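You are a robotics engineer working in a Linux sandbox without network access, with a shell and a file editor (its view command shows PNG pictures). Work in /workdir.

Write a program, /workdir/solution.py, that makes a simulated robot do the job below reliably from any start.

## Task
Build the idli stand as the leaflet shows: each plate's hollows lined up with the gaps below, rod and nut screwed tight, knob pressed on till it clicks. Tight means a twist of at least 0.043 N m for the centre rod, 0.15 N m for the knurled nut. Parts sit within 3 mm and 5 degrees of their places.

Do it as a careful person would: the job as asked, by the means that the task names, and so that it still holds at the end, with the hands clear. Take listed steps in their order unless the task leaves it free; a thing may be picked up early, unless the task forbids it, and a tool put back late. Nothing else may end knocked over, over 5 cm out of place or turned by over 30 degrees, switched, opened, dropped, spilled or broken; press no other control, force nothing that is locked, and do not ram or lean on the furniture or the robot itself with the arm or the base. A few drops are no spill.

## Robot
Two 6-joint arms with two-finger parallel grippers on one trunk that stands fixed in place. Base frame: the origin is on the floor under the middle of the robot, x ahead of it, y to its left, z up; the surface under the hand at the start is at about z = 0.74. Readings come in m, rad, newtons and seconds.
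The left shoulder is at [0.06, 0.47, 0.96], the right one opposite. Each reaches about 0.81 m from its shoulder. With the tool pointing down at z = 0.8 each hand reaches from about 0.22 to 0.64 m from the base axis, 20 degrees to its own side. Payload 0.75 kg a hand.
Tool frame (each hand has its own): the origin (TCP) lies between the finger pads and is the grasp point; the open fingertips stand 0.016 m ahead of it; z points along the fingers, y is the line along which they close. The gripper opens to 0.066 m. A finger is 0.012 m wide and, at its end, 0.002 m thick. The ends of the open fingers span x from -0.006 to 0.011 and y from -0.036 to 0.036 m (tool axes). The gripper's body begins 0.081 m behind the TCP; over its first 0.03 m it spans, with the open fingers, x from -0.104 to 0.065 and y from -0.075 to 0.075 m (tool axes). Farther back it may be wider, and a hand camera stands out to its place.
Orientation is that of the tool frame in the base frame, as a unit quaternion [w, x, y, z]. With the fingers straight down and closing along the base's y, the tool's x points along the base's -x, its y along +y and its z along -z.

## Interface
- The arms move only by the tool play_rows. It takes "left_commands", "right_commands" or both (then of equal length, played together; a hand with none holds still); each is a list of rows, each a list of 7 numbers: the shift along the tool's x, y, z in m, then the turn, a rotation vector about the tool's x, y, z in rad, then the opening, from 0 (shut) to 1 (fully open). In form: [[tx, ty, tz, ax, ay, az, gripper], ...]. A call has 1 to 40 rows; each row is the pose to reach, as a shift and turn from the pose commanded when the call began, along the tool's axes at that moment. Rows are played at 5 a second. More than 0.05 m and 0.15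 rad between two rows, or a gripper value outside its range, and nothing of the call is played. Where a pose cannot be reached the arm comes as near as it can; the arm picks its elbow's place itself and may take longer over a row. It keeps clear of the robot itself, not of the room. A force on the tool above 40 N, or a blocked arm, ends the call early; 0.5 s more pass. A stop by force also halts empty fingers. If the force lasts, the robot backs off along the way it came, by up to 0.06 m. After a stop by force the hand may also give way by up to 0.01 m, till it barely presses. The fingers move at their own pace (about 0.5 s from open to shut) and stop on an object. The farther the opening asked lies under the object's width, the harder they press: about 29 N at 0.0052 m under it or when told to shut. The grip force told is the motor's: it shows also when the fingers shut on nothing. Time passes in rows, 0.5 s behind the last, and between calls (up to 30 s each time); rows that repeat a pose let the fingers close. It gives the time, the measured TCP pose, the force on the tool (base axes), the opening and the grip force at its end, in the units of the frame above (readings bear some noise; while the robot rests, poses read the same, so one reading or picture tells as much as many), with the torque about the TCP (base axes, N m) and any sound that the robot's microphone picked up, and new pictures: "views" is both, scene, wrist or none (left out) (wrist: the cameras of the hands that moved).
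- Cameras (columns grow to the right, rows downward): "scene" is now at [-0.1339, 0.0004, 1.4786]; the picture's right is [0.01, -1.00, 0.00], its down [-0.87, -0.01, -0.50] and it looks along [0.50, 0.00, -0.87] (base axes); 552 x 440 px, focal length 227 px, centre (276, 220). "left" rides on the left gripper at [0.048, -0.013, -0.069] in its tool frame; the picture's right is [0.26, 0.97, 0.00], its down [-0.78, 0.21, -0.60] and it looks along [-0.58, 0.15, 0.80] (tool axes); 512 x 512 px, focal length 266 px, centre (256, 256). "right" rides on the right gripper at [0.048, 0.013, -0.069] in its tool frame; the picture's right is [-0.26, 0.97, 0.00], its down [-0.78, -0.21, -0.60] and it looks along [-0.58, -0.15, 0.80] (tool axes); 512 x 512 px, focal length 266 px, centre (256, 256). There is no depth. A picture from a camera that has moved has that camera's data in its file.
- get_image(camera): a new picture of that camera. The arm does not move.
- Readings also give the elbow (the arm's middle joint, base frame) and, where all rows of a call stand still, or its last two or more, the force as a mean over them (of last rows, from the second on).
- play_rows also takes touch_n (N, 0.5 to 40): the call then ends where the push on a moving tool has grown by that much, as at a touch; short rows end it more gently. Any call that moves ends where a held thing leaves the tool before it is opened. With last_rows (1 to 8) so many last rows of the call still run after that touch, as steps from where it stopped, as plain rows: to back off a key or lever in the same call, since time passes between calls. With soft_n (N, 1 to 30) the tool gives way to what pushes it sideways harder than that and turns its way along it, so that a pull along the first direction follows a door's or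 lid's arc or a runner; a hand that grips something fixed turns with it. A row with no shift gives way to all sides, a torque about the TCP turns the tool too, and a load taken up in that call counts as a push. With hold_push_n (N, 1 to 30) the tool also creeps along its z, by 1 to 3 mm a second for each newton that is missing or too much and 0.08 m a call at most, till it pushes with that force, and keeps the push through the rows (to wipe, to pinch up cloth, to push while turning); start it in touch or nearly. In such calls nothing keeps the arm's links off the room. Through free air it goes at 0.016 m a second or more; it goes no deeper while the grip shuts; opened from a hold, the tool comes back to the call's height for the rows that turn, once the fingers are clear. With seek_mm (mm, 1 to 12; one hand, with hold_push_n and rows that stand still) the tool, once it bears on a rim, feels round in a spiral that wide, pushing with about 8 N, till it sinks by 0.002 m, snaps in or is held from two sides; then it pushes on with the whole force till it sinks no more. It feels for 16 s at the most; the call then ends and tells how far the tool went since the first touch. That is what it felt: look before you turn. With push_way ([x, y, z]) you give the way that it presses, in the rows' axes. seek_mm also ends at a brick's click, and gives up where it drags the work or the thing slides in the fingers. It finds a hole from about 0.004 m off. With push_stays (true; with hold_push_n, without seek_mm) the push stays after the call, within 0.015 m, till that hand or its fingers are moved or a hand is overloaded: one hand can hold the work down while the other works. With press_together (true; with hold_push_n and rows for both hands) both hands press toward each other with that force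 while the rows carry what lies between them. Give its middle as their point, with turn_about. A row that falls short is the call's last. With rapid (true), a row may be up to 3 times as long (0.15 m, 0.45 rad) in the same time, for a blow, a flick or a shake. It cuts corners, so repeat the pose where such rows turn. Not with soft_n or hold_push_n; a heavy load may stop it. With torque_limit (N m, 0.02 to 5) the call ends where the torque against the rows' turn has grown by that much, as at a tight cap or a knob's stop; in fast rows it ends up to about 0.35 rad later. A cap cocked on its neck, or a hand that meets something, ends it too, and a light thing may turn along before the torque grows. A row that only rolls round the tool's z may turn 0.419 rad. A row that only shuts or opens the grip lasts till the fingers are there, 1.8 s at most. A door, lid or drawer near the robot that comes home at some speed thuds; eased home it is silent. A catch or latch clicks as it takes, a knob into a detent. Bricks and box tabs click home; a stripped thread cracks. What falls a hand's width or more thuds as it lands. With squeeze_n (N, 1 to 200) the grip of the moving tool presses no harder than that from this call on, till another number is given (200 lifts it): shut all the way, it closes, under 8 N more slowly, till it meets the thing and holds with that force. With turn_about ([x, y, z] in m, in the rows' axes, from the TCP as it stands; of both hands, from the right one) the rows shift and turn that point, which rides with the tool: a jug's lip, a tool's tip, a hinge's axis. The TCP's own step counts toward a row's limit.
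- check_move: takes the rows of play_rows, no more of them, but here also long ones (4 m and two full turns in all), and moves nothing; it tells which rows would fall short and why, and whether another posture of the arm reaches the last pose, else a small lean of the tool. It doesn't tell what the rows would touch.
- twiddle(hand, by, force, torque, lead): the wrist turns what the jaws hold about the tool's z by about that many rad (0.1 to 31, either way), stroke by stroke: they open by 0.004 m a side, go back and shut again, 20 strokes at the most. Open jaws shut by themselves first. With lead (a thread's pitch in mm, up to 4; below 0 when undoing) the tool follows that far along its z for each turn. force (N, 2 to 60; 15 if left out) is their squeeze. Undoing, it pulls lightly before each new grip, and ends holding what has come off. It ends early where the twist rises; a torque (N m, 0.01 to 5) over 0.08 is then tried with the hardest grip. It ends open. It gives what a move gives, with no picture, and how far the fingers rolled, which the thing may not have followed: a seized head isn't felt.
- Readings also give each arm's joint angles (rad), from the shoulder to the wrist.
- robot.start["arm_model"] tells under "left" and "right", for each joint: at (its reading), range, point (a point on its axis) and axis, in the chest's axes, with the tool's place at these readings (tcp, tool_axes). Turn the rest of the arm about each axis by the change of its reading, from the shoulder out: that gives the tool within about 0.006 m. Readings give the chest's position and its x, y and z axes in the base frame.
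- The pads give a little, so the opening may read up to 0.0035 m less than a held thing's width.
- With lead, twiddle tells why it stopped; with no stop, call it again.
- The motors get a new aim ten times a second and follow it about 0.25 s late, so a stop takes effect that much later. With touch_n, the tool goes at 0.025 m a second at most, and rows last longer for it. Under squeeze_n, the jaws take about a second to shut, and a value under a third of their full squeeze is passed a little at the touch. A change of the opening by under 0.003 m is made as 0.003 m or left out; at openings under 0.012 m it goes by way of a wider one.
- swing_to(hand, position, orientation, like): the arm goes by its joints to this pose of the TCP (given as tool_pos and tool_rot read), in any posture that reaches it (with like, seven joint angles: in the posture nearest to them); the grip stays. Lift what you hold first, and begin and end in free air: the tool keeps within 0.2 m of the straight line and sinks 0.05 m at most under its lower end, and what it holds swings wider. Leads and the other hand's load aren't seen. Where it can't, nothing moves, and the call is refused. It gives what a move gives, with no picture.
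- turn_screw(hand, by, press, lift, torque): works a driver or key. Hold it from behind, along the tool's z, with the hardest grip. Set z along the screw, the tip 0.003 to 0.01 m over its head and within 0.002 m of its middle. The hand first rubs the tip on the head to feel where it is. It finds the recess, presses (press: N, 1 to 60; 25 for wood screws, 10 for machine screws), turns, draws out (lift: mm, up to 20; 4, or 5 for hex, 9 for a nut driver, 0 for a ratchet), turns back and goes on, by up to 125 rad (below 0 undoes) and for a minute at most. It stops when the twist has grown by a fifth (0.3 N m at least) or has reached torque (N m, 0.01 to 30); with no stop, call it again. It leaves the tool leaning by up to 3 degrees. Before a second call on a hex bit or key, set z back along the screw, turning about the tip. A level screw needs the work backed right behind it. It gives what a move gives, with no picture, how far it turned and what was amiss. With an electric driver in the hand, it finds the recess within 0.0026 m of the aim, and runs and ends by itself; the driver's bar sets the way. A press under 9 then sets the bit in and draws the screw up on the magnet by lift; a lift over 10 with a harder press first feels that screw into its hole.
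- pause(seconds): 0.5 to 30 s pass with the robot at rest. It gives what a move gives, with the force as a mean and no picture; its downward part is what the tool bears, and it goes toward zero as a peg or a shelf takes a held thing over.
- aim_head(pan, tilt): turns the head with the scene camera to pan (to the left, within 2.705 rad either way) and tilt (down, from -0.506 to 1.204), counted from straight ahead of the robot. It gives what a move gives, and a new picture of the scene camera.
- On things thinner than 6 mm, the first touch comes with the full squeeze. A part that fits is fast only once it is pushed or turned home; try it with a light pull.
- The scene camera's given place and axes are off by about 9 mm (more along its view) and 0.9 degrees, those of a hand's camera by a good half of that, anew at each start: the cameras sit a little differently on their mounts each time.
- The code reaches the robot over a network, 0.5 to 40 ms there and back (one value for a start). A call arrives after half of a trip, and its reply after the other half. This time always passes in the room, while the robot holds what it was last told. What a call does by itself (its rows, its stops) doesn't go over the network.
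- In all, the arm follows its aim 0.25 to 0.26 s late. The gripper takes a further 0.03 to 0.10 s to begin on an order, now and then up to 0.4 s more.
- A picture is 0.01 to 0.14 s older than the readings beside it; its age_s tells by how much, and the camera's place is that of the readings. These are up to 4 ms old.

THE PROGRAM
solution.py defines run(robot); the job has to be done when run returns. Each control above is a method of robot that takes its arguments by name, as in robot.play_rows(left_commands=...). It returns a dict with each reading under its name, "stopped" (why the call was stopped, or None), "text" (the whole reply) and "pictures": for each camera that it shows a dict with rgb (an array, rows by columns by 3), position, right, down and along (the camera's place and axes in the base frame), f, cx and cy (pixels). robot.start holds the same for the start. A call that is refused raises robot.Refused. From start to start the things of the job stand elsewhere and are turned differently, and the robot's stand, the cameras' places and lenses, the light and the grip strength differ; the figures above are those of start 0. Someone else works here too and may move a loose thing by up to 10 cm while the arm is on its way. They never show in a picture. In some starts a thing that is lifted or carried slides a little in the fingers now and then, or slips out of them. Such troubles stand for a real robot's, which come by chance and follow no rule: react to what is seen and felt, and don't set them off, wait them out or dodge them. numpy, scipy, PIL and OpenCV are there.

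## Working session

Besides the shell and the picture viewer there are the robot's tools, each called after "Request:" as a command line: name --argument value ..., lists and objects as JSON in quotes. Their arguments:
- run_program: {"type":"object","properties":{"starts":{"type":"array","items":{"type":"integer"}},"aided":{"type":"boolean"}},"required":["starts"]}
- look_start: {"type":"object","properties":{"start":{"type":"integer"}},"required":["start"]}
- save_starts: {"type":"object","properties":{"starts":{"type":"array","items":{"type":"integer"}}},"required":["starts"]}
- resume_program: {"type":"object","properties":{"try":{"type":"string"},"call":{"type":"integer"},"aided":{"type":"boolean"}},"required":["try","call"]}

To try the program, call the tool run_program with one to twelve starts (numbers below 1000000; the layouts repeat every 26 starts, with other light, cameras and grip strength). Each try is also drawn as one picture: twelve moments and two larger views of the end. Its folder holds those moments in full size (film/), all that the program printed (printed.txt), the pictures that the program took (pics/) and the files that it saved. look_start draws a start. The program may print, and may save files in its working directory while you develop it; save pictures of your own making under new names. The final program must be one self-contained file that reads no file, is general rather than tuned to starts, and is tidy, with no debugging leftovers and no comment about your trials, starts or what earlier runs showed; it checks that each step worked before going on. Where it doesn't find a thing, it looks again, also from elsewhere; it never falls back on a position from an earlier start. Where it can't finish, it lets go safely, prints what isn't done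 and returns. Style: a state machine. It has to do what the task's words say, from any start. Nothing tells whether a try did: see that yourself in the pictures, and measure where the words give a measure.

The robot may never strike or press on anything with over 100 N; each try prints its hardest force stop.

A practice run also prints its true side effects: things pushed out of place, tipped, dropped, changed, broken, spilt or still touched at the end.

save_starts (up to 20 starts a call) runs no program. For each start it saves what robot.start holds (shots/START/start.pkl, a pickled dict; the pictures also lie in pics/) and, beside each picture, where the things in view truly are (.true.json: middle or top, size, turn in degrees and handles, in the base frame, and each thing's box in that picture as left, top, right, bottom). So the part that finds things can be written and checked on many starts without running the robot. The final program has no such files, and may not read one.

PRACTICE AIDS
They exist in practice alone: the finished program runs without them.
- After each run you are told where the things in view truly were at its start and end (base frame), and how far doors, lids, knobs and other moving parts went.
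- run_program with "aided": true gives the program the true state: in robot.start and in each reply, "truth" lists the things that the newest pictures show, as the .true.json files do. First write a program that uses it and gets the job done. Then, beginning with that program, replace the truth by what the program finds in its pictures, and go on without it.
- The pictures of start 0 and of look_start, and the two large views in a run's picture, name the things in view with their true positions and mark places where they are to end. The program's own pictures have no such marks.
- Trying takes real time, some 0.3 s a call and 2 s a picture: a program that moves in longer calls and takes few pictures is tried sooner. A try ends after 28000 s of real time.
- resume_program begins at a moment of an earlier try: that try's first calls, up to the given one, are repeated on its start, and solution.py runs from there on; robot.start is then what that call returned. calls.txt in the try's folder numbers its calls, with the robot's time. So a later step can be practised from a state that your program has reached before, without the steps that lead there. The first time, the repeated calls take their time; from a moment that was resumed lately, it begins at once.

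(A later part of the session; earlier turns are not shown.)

```bash
cd /workdir && cat src/45_plan.py src/00_head.py
```

```text
# ----------------------------------------------------------------- grasping

ORDER = [FOOT, ROD] + [PLATE, SLEEVE] * 5 + [WASHER, NUT, KNOB]
ROD_TOP = 0.205                              # over the board, with the rod screwed home
COLLAR_TOP = 0.038
TIP_LENGTH = 12 * MM                         # of the rod's plain tip, above its thread
THREAD_RUN = 7.5 * MM                        # from where a thread catches till it is home
KNOB_DEPTH = 9 * MM                          # how far the knob slips over the tip before it has to be pressed
PITCHES = np.arange(-24, 25) * 0.13          # of the tool against a part's axis
AZIMUTHS = np.arange(36) * 10 * DEG
HOVER = 45 * MM
COLLAR_TURN = 0.9                            # the most that the rod is turned in one grasp of its collar


def carried(hold, pos, rot):
    """Where a part that is held like this lies at this pose of the tool."""
    return Part(hold.kind, pos + rot @ hold.pos, rot @ hold.rot)


def hold_of(part, pos, rot):
    """The part in the frame of a tool that closes on it: centred, and square to the pads."""
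    place, axes = rot.T @ (part.pos - pos), rot.T @ part.rot
    if part.kind.two_ways and axes[2, 2] > 0:
        axes = axes @ UPSIDE_DOWN
    square = rot_y(np.arctan2(axes[0, 2], axes[2, 2]))
    if part.kind.period:
        square = turn_onto(axes[:, 2], square[:, 2]) @ axes
    return Part(part.kind, place * [1, 0, 1], square)


def tool_for(hold, goal):
    """The pose of the tool that brings a held part to the goal."""
    rot = goal.rot @ hold.rot.T
    return goal.pos - rot @ hold.pos, rot


def opening_for(kind):
    return 2 * kind.radius + 15 * MM


def effort(arm, world, columns, pos, rot, rises, opening):
    """What it costs to work at this pose and to rise from it; infinite where the arm can't or would touch."""
    postures = []
    for rise in rises:
        q = arm.joints_for(pos + rise * UP, rot)
        if q is None or (postures and np.abs(q - postures[-1]).max() > 1.0):
            return np.inf
        postures.append(q)
    spheres = arm_spheres(arm, postures[0], opening)
    tips = world.room(spheres[:4], columns)
    body = min(world.room(spheres[4:], columns), arm.platform_room(postures[0], pos) - 4 * MM)
    if tips < 0 or body < 4 * MM:
        return np.inf
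    _, _, elbow, twist, bend, roll = np.abs(postures).T
    strain = (3 * np.maximum(0.8 - elbow, 0) + 4 * np.maximum(0.7 - bend, 0) + 0.3 * twist
              + 0.1 * roll + 2 * np.maximum(roll - 2.4, 0))
    return strain.max() + 0.5 * ramp(tips, 4 * MM, 0) + ramp(body, 15 * MM, 4 * MM) + 0.5 * (rot[2, 0] > 0.1)


@dataclass
class Plan:
    """How an arm takes a part, and the pose that it is to bring it to."""
    arm: Arm
    part: Part
    pos: np.ndarray
    rot: np.ndarray
    cost: float
    goal: Part = None
    goals: list = None                       # all the poses that would do
    rise: float = HOVER                      # the height that the part comes down from
    final: bool = True

    @property
    def hold(self):
        return hold_of(self.part, self.pos, self.rot)


def grasps(arm, world, part):
    """The clear ways for this arm to take the part, the easiest first.

    Beside the board's edge, the fingers keep a little away from it. Where there is no clear way,
    the part is taken nearer its top; one that lies may also be taken askew, as the pads square it up.
    """
    kind, columns, found = part.kind, world.columns(ignore=[part]), []
    lean = part.rot.T @ UP
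    rises = (0, HOVER + 15 * MM * (kind is ROD))
    beside = not kind.period and -0.02 < world.inside(part.pos) < 0
    shifts = np.array([3.5] if kind.period else [1.5, 3.0, 4.5])[:, None] * MM * UP + beside * 3 * MM * world.outward(part.pos)
    skews = [[0.0]] + [[-0.15, 0.15], [-0.3, 0.3]] * int(abs(lean[2]) < 0.5)
    for extra, (pair, shift) in enumerate(itertools.product(skews, shifts)):
        for azimuth in AZIMUTHS + bearing(lean):
            if abs(heading(azimuth + np.pi / 2) @ lean) > 0.15:
                continue
            for skew, pitch in itertools.product(pair, PITCHES[(PITCHES > -0.1) & (PITCHES < 1)] if kind.period else PITCHES):
                rot = rot_z(skew) @ part.rot @ tool_rot(azimuth, pitch)
                if rot[2, 2] < -0.45:
                    pos = part.pos + shift - rot[:, 1] * (rot[:, 1] @ shift) - rot @ GRIP
                    cost = effort(arm, world, columns, pos, rot, rises, opening_for(kind)) + extra
                    cost += 4 * max(abs(pitch - 0.1) - 0.2, 0) * (kind is ROD)    # to keep its collar in sight
                    if cost < np.inf:
                        found.append(Plan(arm, part, pos, rot, cost))
        if found:
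            break
    return sorted(found, key=lambda plan: plan.cost)


def turned(goal):
    """The poses of a part that all fill the same place."""
    turns = np.arange(3) * goal.kind.period if goal.kind.period else AZIMUTHS
    return [Part(goal.kind, goal.pos, rot_z(turn) @ goal.rot) for turn in turns]


def placing(arm, world, hold, goals, rise=HOVER, ignore=()):
    """Among these poses the one that the held part is brought down to most easily, and the cost."""
    columns, best = world.columns(ignore), (np.inf, None)
    for goal in goals:
        pos, rot = tool_for(hold, goal)
        cost = effort(arm, world, columns, pos, rot, np.linspace(0, rise, 2 + int(rise / 0.06)), opening_for(hold.kind))
        if cost < best[0]:
            best = cost, goal
    return best


def cheapest(world, options, goals, rise=HOVER):
    """Among these grasps the one that makes for the easiest move to one of the goals; None if none does."""
    known, best = {}, None
    for plan in sorted(options, key=lambda plan: plan.cost):
        if best is not None and plan.cost > best.cost:
            break
        hold = plan.hold
        key = plan.arm, tuple(hold.rot.round(2).flat)
        if key not in known:
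            known[key] = placing(plan.arm, world, hold, goals, rise, [plan.part])
        cost, goal = known[key]
        if goal is not None and (best is None or plan.cost + cost < best.cost):
            best = Plan(plan.arm, plan.part, plan.pos, plan.rot, plan.cost + cost, goal, goals, rise)
    return best


def swinging_grasp(arms, world, part, turns):
    """The easiest way to take a part of the stand from which the arm can swing it round by each of these turns."""
    options = [plan for arm in arms for plan in grasps(arm, world, part)]
    for plan in options:
        swung = [Part(part.kind, part.pos, rot_z(turn) @ plan.rot @ plan.hold.rot) for turn in turns]
        plan.cost += max(placing(plan.arm, world, plan.hold, [goal], 0.01, [part])[0] for goal in swung)
        plan.cost += 2 * abs(plan.rot[2, 2] + 0.6)
    plan = min(options, key=lambda plan: plan.cost, default=None)
    if plan is None or plan.cost == np.inf:
        raise Trouble("there is no way to turn the %s" % part.kind.name)
    return plan


# ----------------------------------------------------------------- planning

def seat(built, kind):
    """The pose in which the next part first rests on the stand, and how far above it the rod ends."""
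    foot = built[0]
    if kind is ROD:
        return Part(kind, at_height(foot.pos, BOARD_Z + FOOT.rest + FOOT.above + ROD.below)), 0.0
    top = BOARD_Z + ROD_TOP
    stack = BOARD_Z + COLLAR_TOP + sum(part.kind.below + part.kind.above for part in built[2:])
    bottom = {NUT: stack + THREAD_RUN, KNOB: top - KNOB_DEPTH}.get(kind, stack)
    plates = sum(part.kind is PLATE for part in built)
    return Part(kind, at_height(foot.pos, bottom + kind.below), rot_z(foot.yaw + (plates + 1) * 60 * DEG)), top - bottom


def board_grid(world, step=0.01):
    grid = np.mgrid[-0.16:0.161:step, -0.42:0.421:step].reshape(2, -1).T
    return at_height(world.board, BOARD_Z) + grid @ rot_z(world.board[2]).T[:2]


def gaps(points, columns):
    """How far each point lies from the nearest of these columns."""
    return (flat(points[:, None, :2] - columns[:, :2]) - columns[:, 2]).min(1, initial=1.0)


def keep_off(kind):
    """How far from the stand's axis a loose part has to lie to be picked up later."""
    return PLATE.extent + kind.extent + (6 if kind.period else 20) * MM


def choose_site(arms, world):
    """Where to build: one arm must work there from straight above, and the other must reach it."""
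    points = board_grid(world)
    reach = np.array([flat(points - SHOULDER[arm.side]) for arm in arms])
    near, far = reach.min(0), reach.max(0)
    cost = (200 * np.maximum(near - 0.535, 0) + 15 * np.maximum(near - 0.5, 0) + 60 * np.maximum(far - 0.72, 0)
            + 10 * np.maximum(far - 0.66, 0) + 0.7 * (reach.argmin(0) > 0))
    for part in world.loose:
        lack = keep_off(part.kind) - flat(points - part.pos)
        if part.kind not in (FOOT, ROD):
            cost += (lack > 0) * {WASHER: 50, PLATE: 8}.get(part.kind, 1) + 0.4 * ramp(lack, -0.04, 0)
    fixed = np.vstack([world.posts] + [part.columns() for part in world.loose if part.kind in (ROD, WASHER)])
    for point in points[np.argsort(cost)[:300]]:
        feet = stances(world, FOOT, point, 0.0)[:12]
        room = [min(world.inside(legs).min() - 4 * MM, gaps(legs, fixed).min() - 8 * MM) - legs[0, 2]
                for legs in (foot.columns() for foot in feet)]
        if max(room) > 0 and gaps(point[None], fixed)[0] > 0.04:
            return feet[np.argmax(room)]
    raise Trouble("there is no room for the stand")


def crowds(part, site):
    """Whether the part lies where the stand is to be."""
    return part.kind not in (FOOT, ROD) and flat(part.pos - site.pos) < keep_off(part.kind) - 3 * MM


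def cramped(arms, world, part, site):
    """Whether the stand, once it is built, will keep the hands from the part."""
    if world.built or part.kind in (FOOT, ROD) or flat(part.pos - site.pos) > 0.25:
        return False
    later = copy.copy(world)
    later.posts = np.vstack([world.posts, [*site.pos[:2], PLATE.extent, BOARD_Z + ROD_TOP - 0.04]])
    later.loose = [other for other in world.loose if other.kind not in (FOOT, ROD)]
    return all(len(grasps(arm, later, part)) < 8 for arm in arms)


def spare_spots(arm, world, part, site):
    """Free places on the board for this part, the handiest for this arm first."""
    points = board_grid(world, 0.02)
    room = np.minimum(gaps(points, world.columns(ignore=[part])) - 10 * MM, world.inside(points) - 10 * MM) - part.kind.extent
    clear = flat(points - site.pos) - keep_off(part.kind) - 0.02
    cost = (np.abs(flat(points - SHOULDER[arm.side]) - 0.46) + 2 * np.maximum(0.05 - room, 0)
            + np.maximum(0.08 - clear, 0) + 0.2 * flat(points - part.pos))
    spots = []
    for k in np.argsort(cost):
        if min(room[k], clear[k]) > 0 and all(flat(points[k] - spot) > 0.05 for spot in spots) and len(spots) < 4:
            spots.append(points[k])
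    return spots


def stances(world, kind, spot, tilt):
    """The poses in which such a part can rest on this spot, tipped over by tilt."""
    stance = world.resting(kind, spot, rot_y(tilt))
    return [Part(kind, stance.pos, rot_z(a) @ stance.rot) for a in AZIMUTHS]


def resting_tilts(kind):
    """How far a part may be tipped over when it is put down, the best first."""
    return np.array([0] if kind.period else [94, -94] if kind is ROD else [0, 90, -90, 180]) * DEG


def put_aside(arms, world, part, site, useful, anyway=True):
    """A plan that sets the part down elsewhere, as upright as it can, and if it can such that it is useful there."""
    options = {arm: grasps(arm, world, part) for arm in arms}
    others = copy.copy(world)
    others.loose = [other for other in world.loose if other is not part]
    fallback = None
    for tilt in resting_tilts(part.kind):
        for arm in sorted(arms, key=lambda arm: flat(part.pos - SHOULDER[arm.side])):
            for spot in spare_spots(arm, world, part, site) if options[arm] else ():
                plan = cheapest(world, options[arm], stances(world, part.kind, spot, tilt))
                if plan is not None:
                    plan.final, fallback = False, fallback or plan
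                    if useful(others, plan.goal):
                        return plan
    return fallback if anyway else None


def clearing_plan(arms, world, site):
    """A plan that moves a part that is in the stand's way; None if there is nothing to be done."""
    def roomy(others, moved):
        return not cramped(arms, others, moved, site)

    for part in world.loose:
        if crowds(part, site) or (part.kind is not PLATE and cramped(arms, world, part, site)):
            plan = put_aside(arms, world, part, site, roomy, anyway=crowds(part, site))
            if plan is not None:
                return plan
    return None


def way_down(world, plan, hold, site):
    """A plan that puts the held part down on a free place, as upright as it can, or else where it came from."""
    arm, part = plan.arm, plan.part
    choices = (stances(world, part.kind, spot, tilt) for tilt in resting_tilts(part.kind)
               for spot in spare_spots(arm, world, part, site))
    goals = next((goals for goals in choices if placing(arm, world, hold, goals)[1]), None)
    goals = goals or [Part(part.kind, part.pos, rot_z(a) @ carried(hold, plan.pos, plan.rot).rot) for a in AZIMUTHS]
    return Plan(arm, part, plan.pos, plan.rot, 0.0, goals[0], goals, final=False)


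def fetch_plan(arms, world, parts, goal, rise, site):
    """How to bring one of these parts to the goal, or first to a better place; None if there is no way."""
    def direct(world, parts):
        options = [plan for part in parts for arm in arms for plan in grasps(arm, world, part)]
        for plan in options:
            plan.cost += 3 * ramp(flat(plan.part.pos - site.pos), 0.15, 0.25)    # the nearest first, while the stand is low
        return cheapest(world, options, turned(goal), rise + HOVER)

    plan = direct(world, parts)
    for part in parts:
        plan = plan or put_aside(arms, world, part, site, lambda others, moved: direct(others, [moved]))
    return plan
"""Builds the idli stand of the leaflet with two soft-jointed arms."""
import contextlib
import copy
import functools
import itertools
from dataclasses import dataclass
from enum import Enum, auto

import cv2
import numpy as np
from scipy import ndimage
from scipy.optimize import least_squares
from scipy.spatial.transform import Rotation

MM = 1e-3
DEG = np.pi / 180
UP = np.array([0.0, 0.0, 1.0])
SIDES = ("left", "right")
```

```bash
cd /workdir && sed -n 150,215p src/60_job.py; cat src/38_find.py src/35_parts.py
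```

```text
        parts = [part for part in world.loose if part.kind is kind]
        if not parts:
            raise Trouble("no %s is to be seen" % kind.name)
        goal, rise = (self.site, 0.0) if kind is FOOT else seat(world.built, kind)
        self.plan = fetch_plan(self.arms, world, parts, goal, rise, self.site)
        if self.plan is None and all(part.match for part in parts):
            raise Trouble("there is no way to bring the %s" % kind.name)
        return State.PICK if self.plan else State.EXAMINE

    def examine(self):
        """Look closely at the wanted parts; they may lie otherwise than it seemed from afar."""
        for part in self.world.loose:
            if part.kind is ORDER[len(self.world.built)] and not part.match:
                self.sight(part, self.close_looks(at_height(part.pos, min(part.pos[2], BOARD_Z + 0.02))))
        return State.CHOOSE

    def see_stand(self, arm, view=None):
        """Take the stand's place and turn from its topmost wide part. A plate may also have turned on the rod."""
        world, wide = self.world, self.world.widest()
        seen = level_fit(wide, view or look_at(arm, world, wide.pos, 0.21))
        if seen.match < LEAST_MATCH:
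            raise Trouble("the stand is not where it was")
        turn = wrap(seen.yaw - wide.yaw, wide.kind.period)
        alone = wide.kind is PLATE and flat(seen.pos - wide.pos) < 6 * MM and (wide is self.unchecked or abs(turn) > 3 * DEG)
        for part in world.built:
            part.pos = at_height(seen.pos, part.pos[2])
            part.rot = rot_z(turn) @ part.rot if part is wide or not alone else part.rot
        self.witness, self.unchecked = arm, None
        return seen

    def sight(self, part, views):
        """Take the part's pose from these pictures; the newest has to show it. A rod stands where its socket is."""
        socketed = part.kind is ROD and self.rod_in_socket
        views = views[:1] if socketed else views
        seen = locate(self.world, SOCKET if socketed else part.kind, part.pos, views)
        part.match = rated(seen, views[-1:]).match
        if part.match < LEAST_MATCH:
            raise Trouble("the %s is not where it was" % part.kind.name)
        part.pos, part.rot = (at_height(seen.pos, part.pos[2]), part.rot) if socketed else (seen.pos, seen.rot)

    def replan(self):
        """The same move, with the grasp fitted to the part's newest pose; None if it doesn't do any more."""
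        old, arm, world = self.plan, self.plan.arm, self.world
        options = grasps(arm, world, old.part)
        for option in options:
            option.cost += 0.7 * np.linalg.norm(vector_of(old.rot.T @ option.rot))
        plan = cheapest(world, options, old.goals, old.rise)
        if plan is not None:
            plan.final, self.plan = old.final, plan
        return plan

    def pick(self):
        """Look at the part from afar and from just over it, take it and lift it."""
        world, part, arm = self.world, self.plan.part, self.use(self.plan.arm)
        if world.built and self.plan.final and self.witness is not arm:
            self.see_stand(arm)
        low = at_height(part.pos, min(part.pos[2], BOARD_Z + 0.02))
        views = [look_at(arm, world, low, {PLATE: 0.21, FOOT: 0.21, ROD: 0.26}.get(part.kind, 0.15))]
        for _ in range(4):
            self.sight(part, views)
            plan = self.replan()
            if plan is None:
                if len(views) > 1:
                    return State.CHOOSE
                views.append(look_at(arm, world, low, 0.17, views[0]))
                continue
# ------------------------------------------------------------ finding parts

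CELL = 2 * MM
LYING = [rot_z(a) @ rot_y(tilt) for tilt in np.arange(30, 151, 30) * DEG for a in np.arange(12) * 30 * DEG]
ROLLING = [rot_z(a) @ rot_y(np.pi / 2) for a in np.arange(0, 180, 5) * DEG]
UPSIDE_DOWN = rot_y(np.pi)
TURNS = [rot_z(a) for a in np.arange(0, 120, 5) * DEG]
GREY = (WASHER, NUT, KNOB)                   # these take a close look to tell apart


class Map:
    """The table from above, put together from pictures."""
    CORNER = np.array([-0.23, -0.54])

    def __init__(self, world, views):
        self.world, self.layers, self.axes = world, {}, rot_z(world.board[2])[:2, :2]
        level = (np.moveaxis(np.mgrid[:280, :540], 0, 2) * CELL + self.CORNER) @ self.axes.T + world.board[:2]
        self.points = np.dstack([level, world.floor(level) + 12 * MM]).astype(np.float32)
        self.sources = [(view, view.project(self.points).astype(np.float32),
                         np.float32((view.pos[2] - BOARD_Z) / ((view.pos - self.points) ** 2).sum(2))) for view in views]

    def likeness(self, finish):
        if finish not in self.layers:
            total, weights = 0.0, 1e-3
            for view, pixels, weight in self.sources:
                seen = sample(layers(view, finish), pixels)
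                view.maps.clear()
                total, weights = total + weight * seen[..., 2] * seen[..., 0], weights + weight * seen[..., 2]
            self.layers[finish] = (total / weights).astype(np.float32)
        return self.layers[finish]

    def uncovered(self, columns, margin=3 * MM):
        free = np.ones(self.points.shape[:2], np.uint8)
        cells = ((columns[:, :2] - self.world.board[:2]) @ self.axes - self.CORNER) / CELL
        for (row, column), radius in zip(cells, (columns[:, 2] + margin) / CELL):
            cv2.circle(free, (round(column), round(row)), round(radius), 0, -1)
        return free > 0

    def spots(self, likeness, within, circles, count, least, turns=(0.0,)):
        """Up to count places, each with a turn, where this footprint of circles stands out."""
        grid = np.moveaxis(np.mgrid[-42:43, -42:43], 0, 2) * CELL
        ratings = []
        for turn in turns:
            centres = circles[:, :2] @ rot_z(turn - self.world.board[2])[:2, :2].T
            distance = (flat(grid[:, :, None] - centres) - circles[:, 2]).min(2)
            inside, around = distance < -2 * MM, np.abs(distance - 5 * MM) < 2.5 * MM
            ratings.append(cv2.filter2D(likeness.astype(np.float32), -1, inside / inside.sum() - around / around.sum()))
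        rating, found = np.max(ratings, axis=0) * within, []
        while len(found) < count and rating.max() > least:
            cell = np.unravel_index(rating.argmax(), rating.shape)
            found.append((self.points[cell].astype(float), turns[np.argmax([r[cell] for r in ratings])]))
            rating[flat(self.points - self.points[cell]) < 1.3 * (flat(circles) + circles[:, 2]).max() + 3 * MM] = 0
        return found

    def sightings(self, kind, count):
        """What looks like a part of this kind and is not a known thing."""
        world, ahead = self.world, self.points[..., 0]
        likeness = np.maximum(self.likeness("steel"), self.likeness("black")) if kind in GREY else self.likeness(kind.finish)
        likeness = likeness * self.uncovered(world.columns(), 4 * MM) * (ahead > world.front - 0.02 * (kind is SLEEVE))
        within = world.inside(self.points) > 0.02 if kind is SOCKET else ahead < world.board[0] + 0.24
        circles = np.array([[0, 0, kind.extent + 2 * MM]]) if kind is not FOOT else Part(kind, UP).columns()
        turns = np.arange(0, 120, 8) * DEG if kind is FOOT else (0.0,)
        found = self.spots(likeness, within, circles, count, 0.3 if kind.period else 0.15, turns)
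        return [world.resting(kind, place, rot_z(turn)) for place, turn in found]

    def table_front(self):
        """The x at which the wood begins."""
        wooden = np.median(self.likeness("wood"), axis=1) > 0.5
        return self.points[wooden.argmax(), :, 0].mean() + 2 * MM

    def leaflet(self):
        """Columns along the front of the tall, pale thing behind the board."""
        pale = (self.likeness("steel") > 0.5) & self.uncovered(self.world.columns(), 8 * MM)
        pale = ndimage.binary_opening(pale & (self.points[..., 0] > self.world.board[0] + FELT_HALF[0]), np.ones((12, 20)))
        fronts = [self.points[strip.argmax(), 8 * k] for k, strip in enumerate(pale.T[::8]) if strip.any()]
        return np.array([[x + 0.02, y, 0.02, LEAFLET_TOP] for x, y, _ in fronts]).reshape(-1, 4)

    def pegs(self):
        """Columns for the small wooden pegs on the felt."""
        free = (self.world.inside(self.points) > 15 * MM) & self.uncovered(self.world.columns(), 7 * MM)
        found = self.spots(self.likeness("wood"), free, np.array([[0, 0, 5 * MM]]), 12, 0.13)
        return np.array([[x, y, 4 * MM, PEG_TOP] for (x, y, _), _ in found]).reshape(-1, 4)


def hide(view, parts, margin=7 * MM):
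    """Mark the pixels that these parts cover as hidden."""
    mask = view.hidden.astype(np.uint8)
    for part in parts:
        spheres = part.spheres()
        centres = part.pos + spheres[:, :3] @ part.rot.T
        depths = (centres - view.pos) @ view.axes[2]
        for pixel, depth, radius in zip(view.project(centres), depths, spheres[:, 3] + margin):
            if depth > 0.03:
                cv2.circle(mask, pixel.round().astype(int).tolist(), int(1.3 * view.f * radius / depth) + 2, 1, -1)
    view.hidden, view.maps = mask > 0, {}


def level_fit(part, view):
    """The foot or a plate as the picture shows it: level, at its known height, near its place and in any turn."""
    view.toll = 0.0
    seen = search([Part(part.kind, part.pos, rot) for rot in TURNS], [view], [0.008, 0.008, 0, 0, 0, 0.05], 2000)
    return polish(seen, [view], [0.003, 0.003, 0.4 * MM, 0, 0, 0.1])


def locate(world, kind, place, views, within=6 * MM):
    """The pose, among all that such a part can lie in about this place, that best explains the views.

    A pose that is less usual has to explain them clearly better.
    """
    for view in views:
        pixels = np.moveaxis(np.indices(view.hidden.shape)[::-1], 0, 2) + 0.5
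        view.board = np.float32(world.inside(view.at_level(pixels, BOARD_Z)) > 0)

    def steady(guesses, count):
        found = search(guesses, views, [within, within, 0, 0, 0, turn / 2], count)
        found = polish(found, views, [0.003, 0.003, 0.4 * MM, 0, 0, turn])
        found.score = search([found], views, [0.001, 0.001, 0.004, 0, 0, 0], 100).score    # blur makes things look nearer
        return found

    def poses(rots):
        return [world.resting(kind, place, rot) for rot in rots]

    turn = 0.1 * (kind.period > 0)
    if kind.period:
        fits = [steady(poses(TURNS), 1500)]
        tipped = search(fits, views, [0.004, 0.004, 0.008, 0.22, 0.22, 0.2], 1500)
    else:
        guesses = poses(TURNS[:1]) + [Part(kind, at_height(place, PEG_TOP - 1 * MM))] * (kind is WASHER)
        rolling = [Part(kind, guesses[0].pos, rot) for rot in ROLLING]
        fits = [steady(guesses, 300)] + ([steady(rolling, 3000)] if kind is SLEEVE else [])
        guesses = guesses if kind in (WASHER, SOCKET) else poses(LYING + [UPSIDE_DOWN] * 4)
        tipped = search(guesses, views, [within, within, 0.003, 0.25, 0.25, 0], 4000)
    fits.append(polish(tipped, views, [0.003, 0.003, 0.002, 0.1, 0.1, turn]))
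    return functools.reduce(lambda best, fit: fit if fit.score > 1.1 * best.score + 3 else best, fits)


# ------------------------------------------------------------------- parts

def ring(count):
    """Level unit vectors, evenly spread."""
    angles = (np.arange(count) + 0.5) * 2 * np.pi / count
    return np.c_[np.cos(angles), np.sin(angles), np.zeros(count)]


def edge_rows(points, first, second, length, crease=True, hole=False):
    """Edge points, each with the normals of the two faces that meet there and the length it stands for."""
    rows = np.zeros((len(points), 12))
    rows[:, :3], rows[:, 3:6], rows[:, 6:9], rows[:, 9:] = points * MM, first, second, (length, crease, hole)
    return rows


def turned_edges(profile, sides=True):
    """The edges of a turned part; its profile (radius, z in mm) runs from the hole's top round to its bottom."""
    profile = np.array(profile, float)
    normals = unit(np.diff(profile, axis=0)[:, ::-1] * [-1, 1])
    normals = np.vstack([[-1, 0], normals, [-1, 0]])
    rows = []
    for k, (r, z) in enumerate(profile):
        face, other = (normals[k], normals[k + 1]) if k else (normals[1], normals[0])
        last = k == len(profile) - 1
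        if r > 0 and (k == 0 or last or face[0] * other[1] - face[1] * other[0] < 0):
            out = ring(int(8 * np.sqrt(r)))
            rows.append(edge_rows(out * r + UP * z, out * face[0] + UP * face[1], out * other[0] + UP * other[1],
                                  2 * np.pi * r / len(out), hole=k == 0 or last))
        if sides and not last and other[0] > 0.9 and k:
            out, half = ring(20), rot_z(np.pi / 20)
            for t in (0.2, 0.5, 0.8):
                r1, z1 = profile[k] + t * (profile[k + 1] - profile[k])
                rows.append(edge_rows(out * r1 * 1.005 + UP * z1, out @ half, out @ half.T,
                                      (z - profile[k + 1, 1]) / 3, crease=False))
    return np.vstack(rows)


def thrice(rows):
    """The same edges at every third of a turn."""
    return np.vstack([np.c_[(rows[:, :9].reshape(-1, 3) @ rot_z(a).T).reshape(-1, 9), rows[:, 9:]]
                      for a in np.arange(3) * 120 * DEG])


def rim_edges(radius, z, count, hole=False, length=None):
    """The rim of a face that looks up."""
    out = ring(count)
    return edge_rows(out * radius + UP * z, UP, -out if hole else out, length or 2 * np.pi * radius / count, hole=hole)


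def plate_edges():
    """The rim, the hub, the hollows and the steam holes between them."""
    holes = np.vstack([[0, 0, 0], ring(6) * 8]) + [-52, 0, -4.7]
    dots = [edge_rows(centre + ring(4) * 1.4, UP, -ring(4), 2.5, hole=True) for centre in holes]
    hollow = edge_rows(ring(26) * 26.5 + [40.5, 0, -4.5], UP, unit(UP - 0.02 * ring(26)), 6.4)
    return np.vstack([rim_edges(4.2, 5.6, 12, hole=True), rim_edges(11, 5.6, 20),
                      rim_edges(74, -3.4, 54, length=3.5), thrice(np.vstack(dots + [hollow]))])


def foot_edges():
    """The top edges of the hub and the legs."""
    leg = [edge_rows(np.array([[x, side * 10, -7.3] for x in range(20, 67, 5)]), UP, [0, side, 0], 5.0) for side in (-1, 1)]
    leg.append(edge_rows(np.array([[68, y, -7.3] for y in (-7.5, -2.5, 2.5, 7.5)]), UP, [1, 0, 0], 5.0))
    return np.vstack([rim_edges(3.9, 6, 12, hole=True), rim_edges(12.2, 6, 24), thrice(np.vstack(leg))])


def rod_edges():
    """The shaft and the collar."""
    shaft = [turned_edges([(0, z), (4, z), (4, z - 38), (0, z - 38)]) for z in (22, -16, -54, -92)]
    return np.vstack([rows[rows[:, 10] == 0] for rows in shaft] + [turned_edges([(0, -130), (9.5, -130), (9.5, -142), (0, -142)])])


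@dataclass(frozen=True, eq=False)
class Kind:
    """A sort of part. Its origin is the middle of the cylinder that the fingers hold."""
    name: str
    finish: str              # steel, dull steel, brass, black or wood
    edges: np.ndarray
    radius: float            # of that cylinder
    below: float             # from the origin down to the face that seats on the stand
    above: float             # from the origin up to the top
    rest: float              # height of the origin over what the part stands on
    extent: float            # radius of the whole part
    period: float = 0.0      # turn after which it looks the same; 0 if round
    two_ways: bool = False   # fits either way up


FOOT = Kind("foot", "steel", foot_edges(), 12 * MM, 22 * MM, 6 * MM, 22 * MM, 70 * MM, 120 * DEG)
PLATE = Kind("plate", "steel", plate_edges(), 11 * MM, 7 * MM, 6 * MM, 18 * MM, 73 * MM, 120 * DEG)
ROD = Kind("rod", "steel", rod_edges(), 4 * MM, 150 * MM, 35 * MM, 150 * MM, 10 * MM)
COLLAR = Kind("collar", "steel", ROD.edges, 9.5 * MM, 6 * MM, 6 * MM, 6 * MM, 10 * MM)
SOCKET = Kind("socket", "wood", turned_edges([(9.7, 9), (18.1, 9), (18.1, -9), (0, -9)]),
              18 * MM, 9 * MM, 9 * MM, 9 * MM, 18 * MM)
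SLEEVE = Kind("sleeve", "brass", turned_edges([(4.2, 7.4), (7.9, 7.4), (7.9, -7.4), (4.2, -7.4)]),
              8 * MM, 7.5 * MM, 7.5 * MM, 7.5 * MM, 8 * MM, two_ways=True)
WASHER = Kind("washer", "dull steel", turned_edges([(4.5, 1), (11, 1), (11, -1), (4.5, -1)], False),
              11 * MM, 1 * MM, 1 * MM, 1 * MM, 11 * MM, two_ways=True)
NUT = Kind("nut", "steel", turned_edges([(4, 4.7), (14, 4.7), (14, -4), (8, -4), (8, -7.5), (4, -7.5)], False),
           14 * MM, 7.5 * MM, 4.5 * MM, 7.5 * MM, 14 * MM)
KNOB = Kind("knob", "black", turned_edges([(0, 7), (12, 7), (15, 4), (15, -4.5), (8.6, -6.5), (8.6, -20.5), (3, -20.5)]),
            15 * MM, 20.5 * MM, 6.5 * MM, 20.5 * MM, 15 * MM)


class Part:
    """One thing and its pose; the frame's z is its axis, its x points to a leg or a hollow."""

    def __init__(self, kind, pos, rot=None):
        self.kind, self.pos, self.rot = kind, np.array(pos, float), np.eye(3) if rot is None else rot
        self.score = self.match = 0.0        # how well it showed when last seen: in mm of edge, and out of 1

    @property
    def axis(self):
        return self.rot[:, 2]

    @property
    def yaw(self):
        return bearing(self.rot[:, 0])

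    def spheres(self):
        """Spheres (x, y, z, radius) that fill the part, in its own frame."""
        if self.kind is PLATE:
            sheet = np.vstack([ring(24) * 0.063, ring(14) * 0.044, ring(8) * 0.024]) - 0.008 * UP
            return np.vstack([np.c_[sheet, [0.012] * 46], [0, 0, -0.004, 0.012]])
        if self.kind is FOOT:
            legs = [[*(r * heading(a)[:2]), -0.015, 0.012] for r in (0.022, 0.035, 0.048, 0.06) for a in np.arange(3) * 120 * DEG]
            return np.array(legs + [[0, 0, -0.005, 0.013]])
        if self.kind is ROD:
            return np.array([[0, 0, z, 0.007] for z in np.linspace(-0.143, 0.03, 13)])
        return np.array([[0, 0, 0, self.kind.radius + 2 * MM]])

    def columns(self):
        """Upright cylinders (x, y, radius, top) that cover the part."""
        if self.kind is ROD and self.axis[2] > 0.9:
            return np.array([[*self.pos[:2], 0.006, self.pos[2] + ROD.above]])
        spheres = self.spheres()
        centres = self.pos + spheres[:, :3] @ self.rot.T
        rise = 0.3 if self.kind in (PLATE, FOOT) else 1.0
        tops = centres[:, 2] + spheres[:, 3] * np.r_[[rise] * (len(spheres) - 1), 0.9]
        return np.c_[centres[:, :2], spheres[:, 3], tops]


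LEAFLET_TOP, PEG_TOP = 1.03, 0.764


class World:
    """The board and what lies about on it."""

    def __init__(self, board):
        self.board = board
        self.loose = []                      # parts that lie about
        self.built = []                      # parts of the stand, from the foot up
        self.posts = np.zeros((0, 4))        # the leaflet, the pegs and the rod's socket, as columns
        self.front = 0.0                     # x of the table's front edge

    def inside(self, points):
        """How far these points lie within the board's edge."""
        local = (points[..., :2] - self.board[:2]) @ rot_z(self.board[2])[:2, :2]
        return (FELT_HALF + 4 * MM - np.abs(local)).min(-1)

    def outward(self, point):
        """The way out over the board's nearest edge."""
        return min((heading(self.board[2] + a * DEG) for a in (0, 90, 180, 270)), key=lambda way: self.inside(point + way * MM))

    def floor(self, points):
        return np.where(self.inside(points) > 0, BOARD_Z, TABLE_Z)

    def resting(self, kind, place, rot):
        """Such a part at this place, let down till it touches the board or the table."""
        if kind.period:
            return Part(kind, at_height(place, self.floor(place) + kind.rest), rot)
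        points = kind.edges[:, :3] @ rot.T + at_height(place, 0)
        return Part(kind, at_height(place, (self.floor(points) - points[:, 2]).max()), rot)

    def widest(self):
        """The topmost wide part of the stand."""
        return [part for part in self.built if part.kind.period][-1]

    def columns(self, ignore=()):
        return np.vstack([self.posts] + [p.columns() for p in self.loose + self.built if p not in ignore])

    def room(self, spheres, columns):
        """The least distance of these spheres from the table and the columns."""
        centres, radii = spheres[:, :3], spheres[:, 3]
        board = np.hypot(np.minimum(self.inside(centres) + 3 * MM, 0), np.maximum(centres[:, 2] - BOARD_Z, 0))
        floor = np.minimum(board, centres[:, 2] - TABLE_Z)
        aside = np.maximum(flat(centres[:, None, :2] - columns[:, :2]) - columns[:, 2], 0)
        things = np.hypot(aside, np.maximum(centres[:, 2:] - columns[:, 3], 0)).min(1, initial=1.0)
        return float((np.minimum(floor, things) - radii).min())
```

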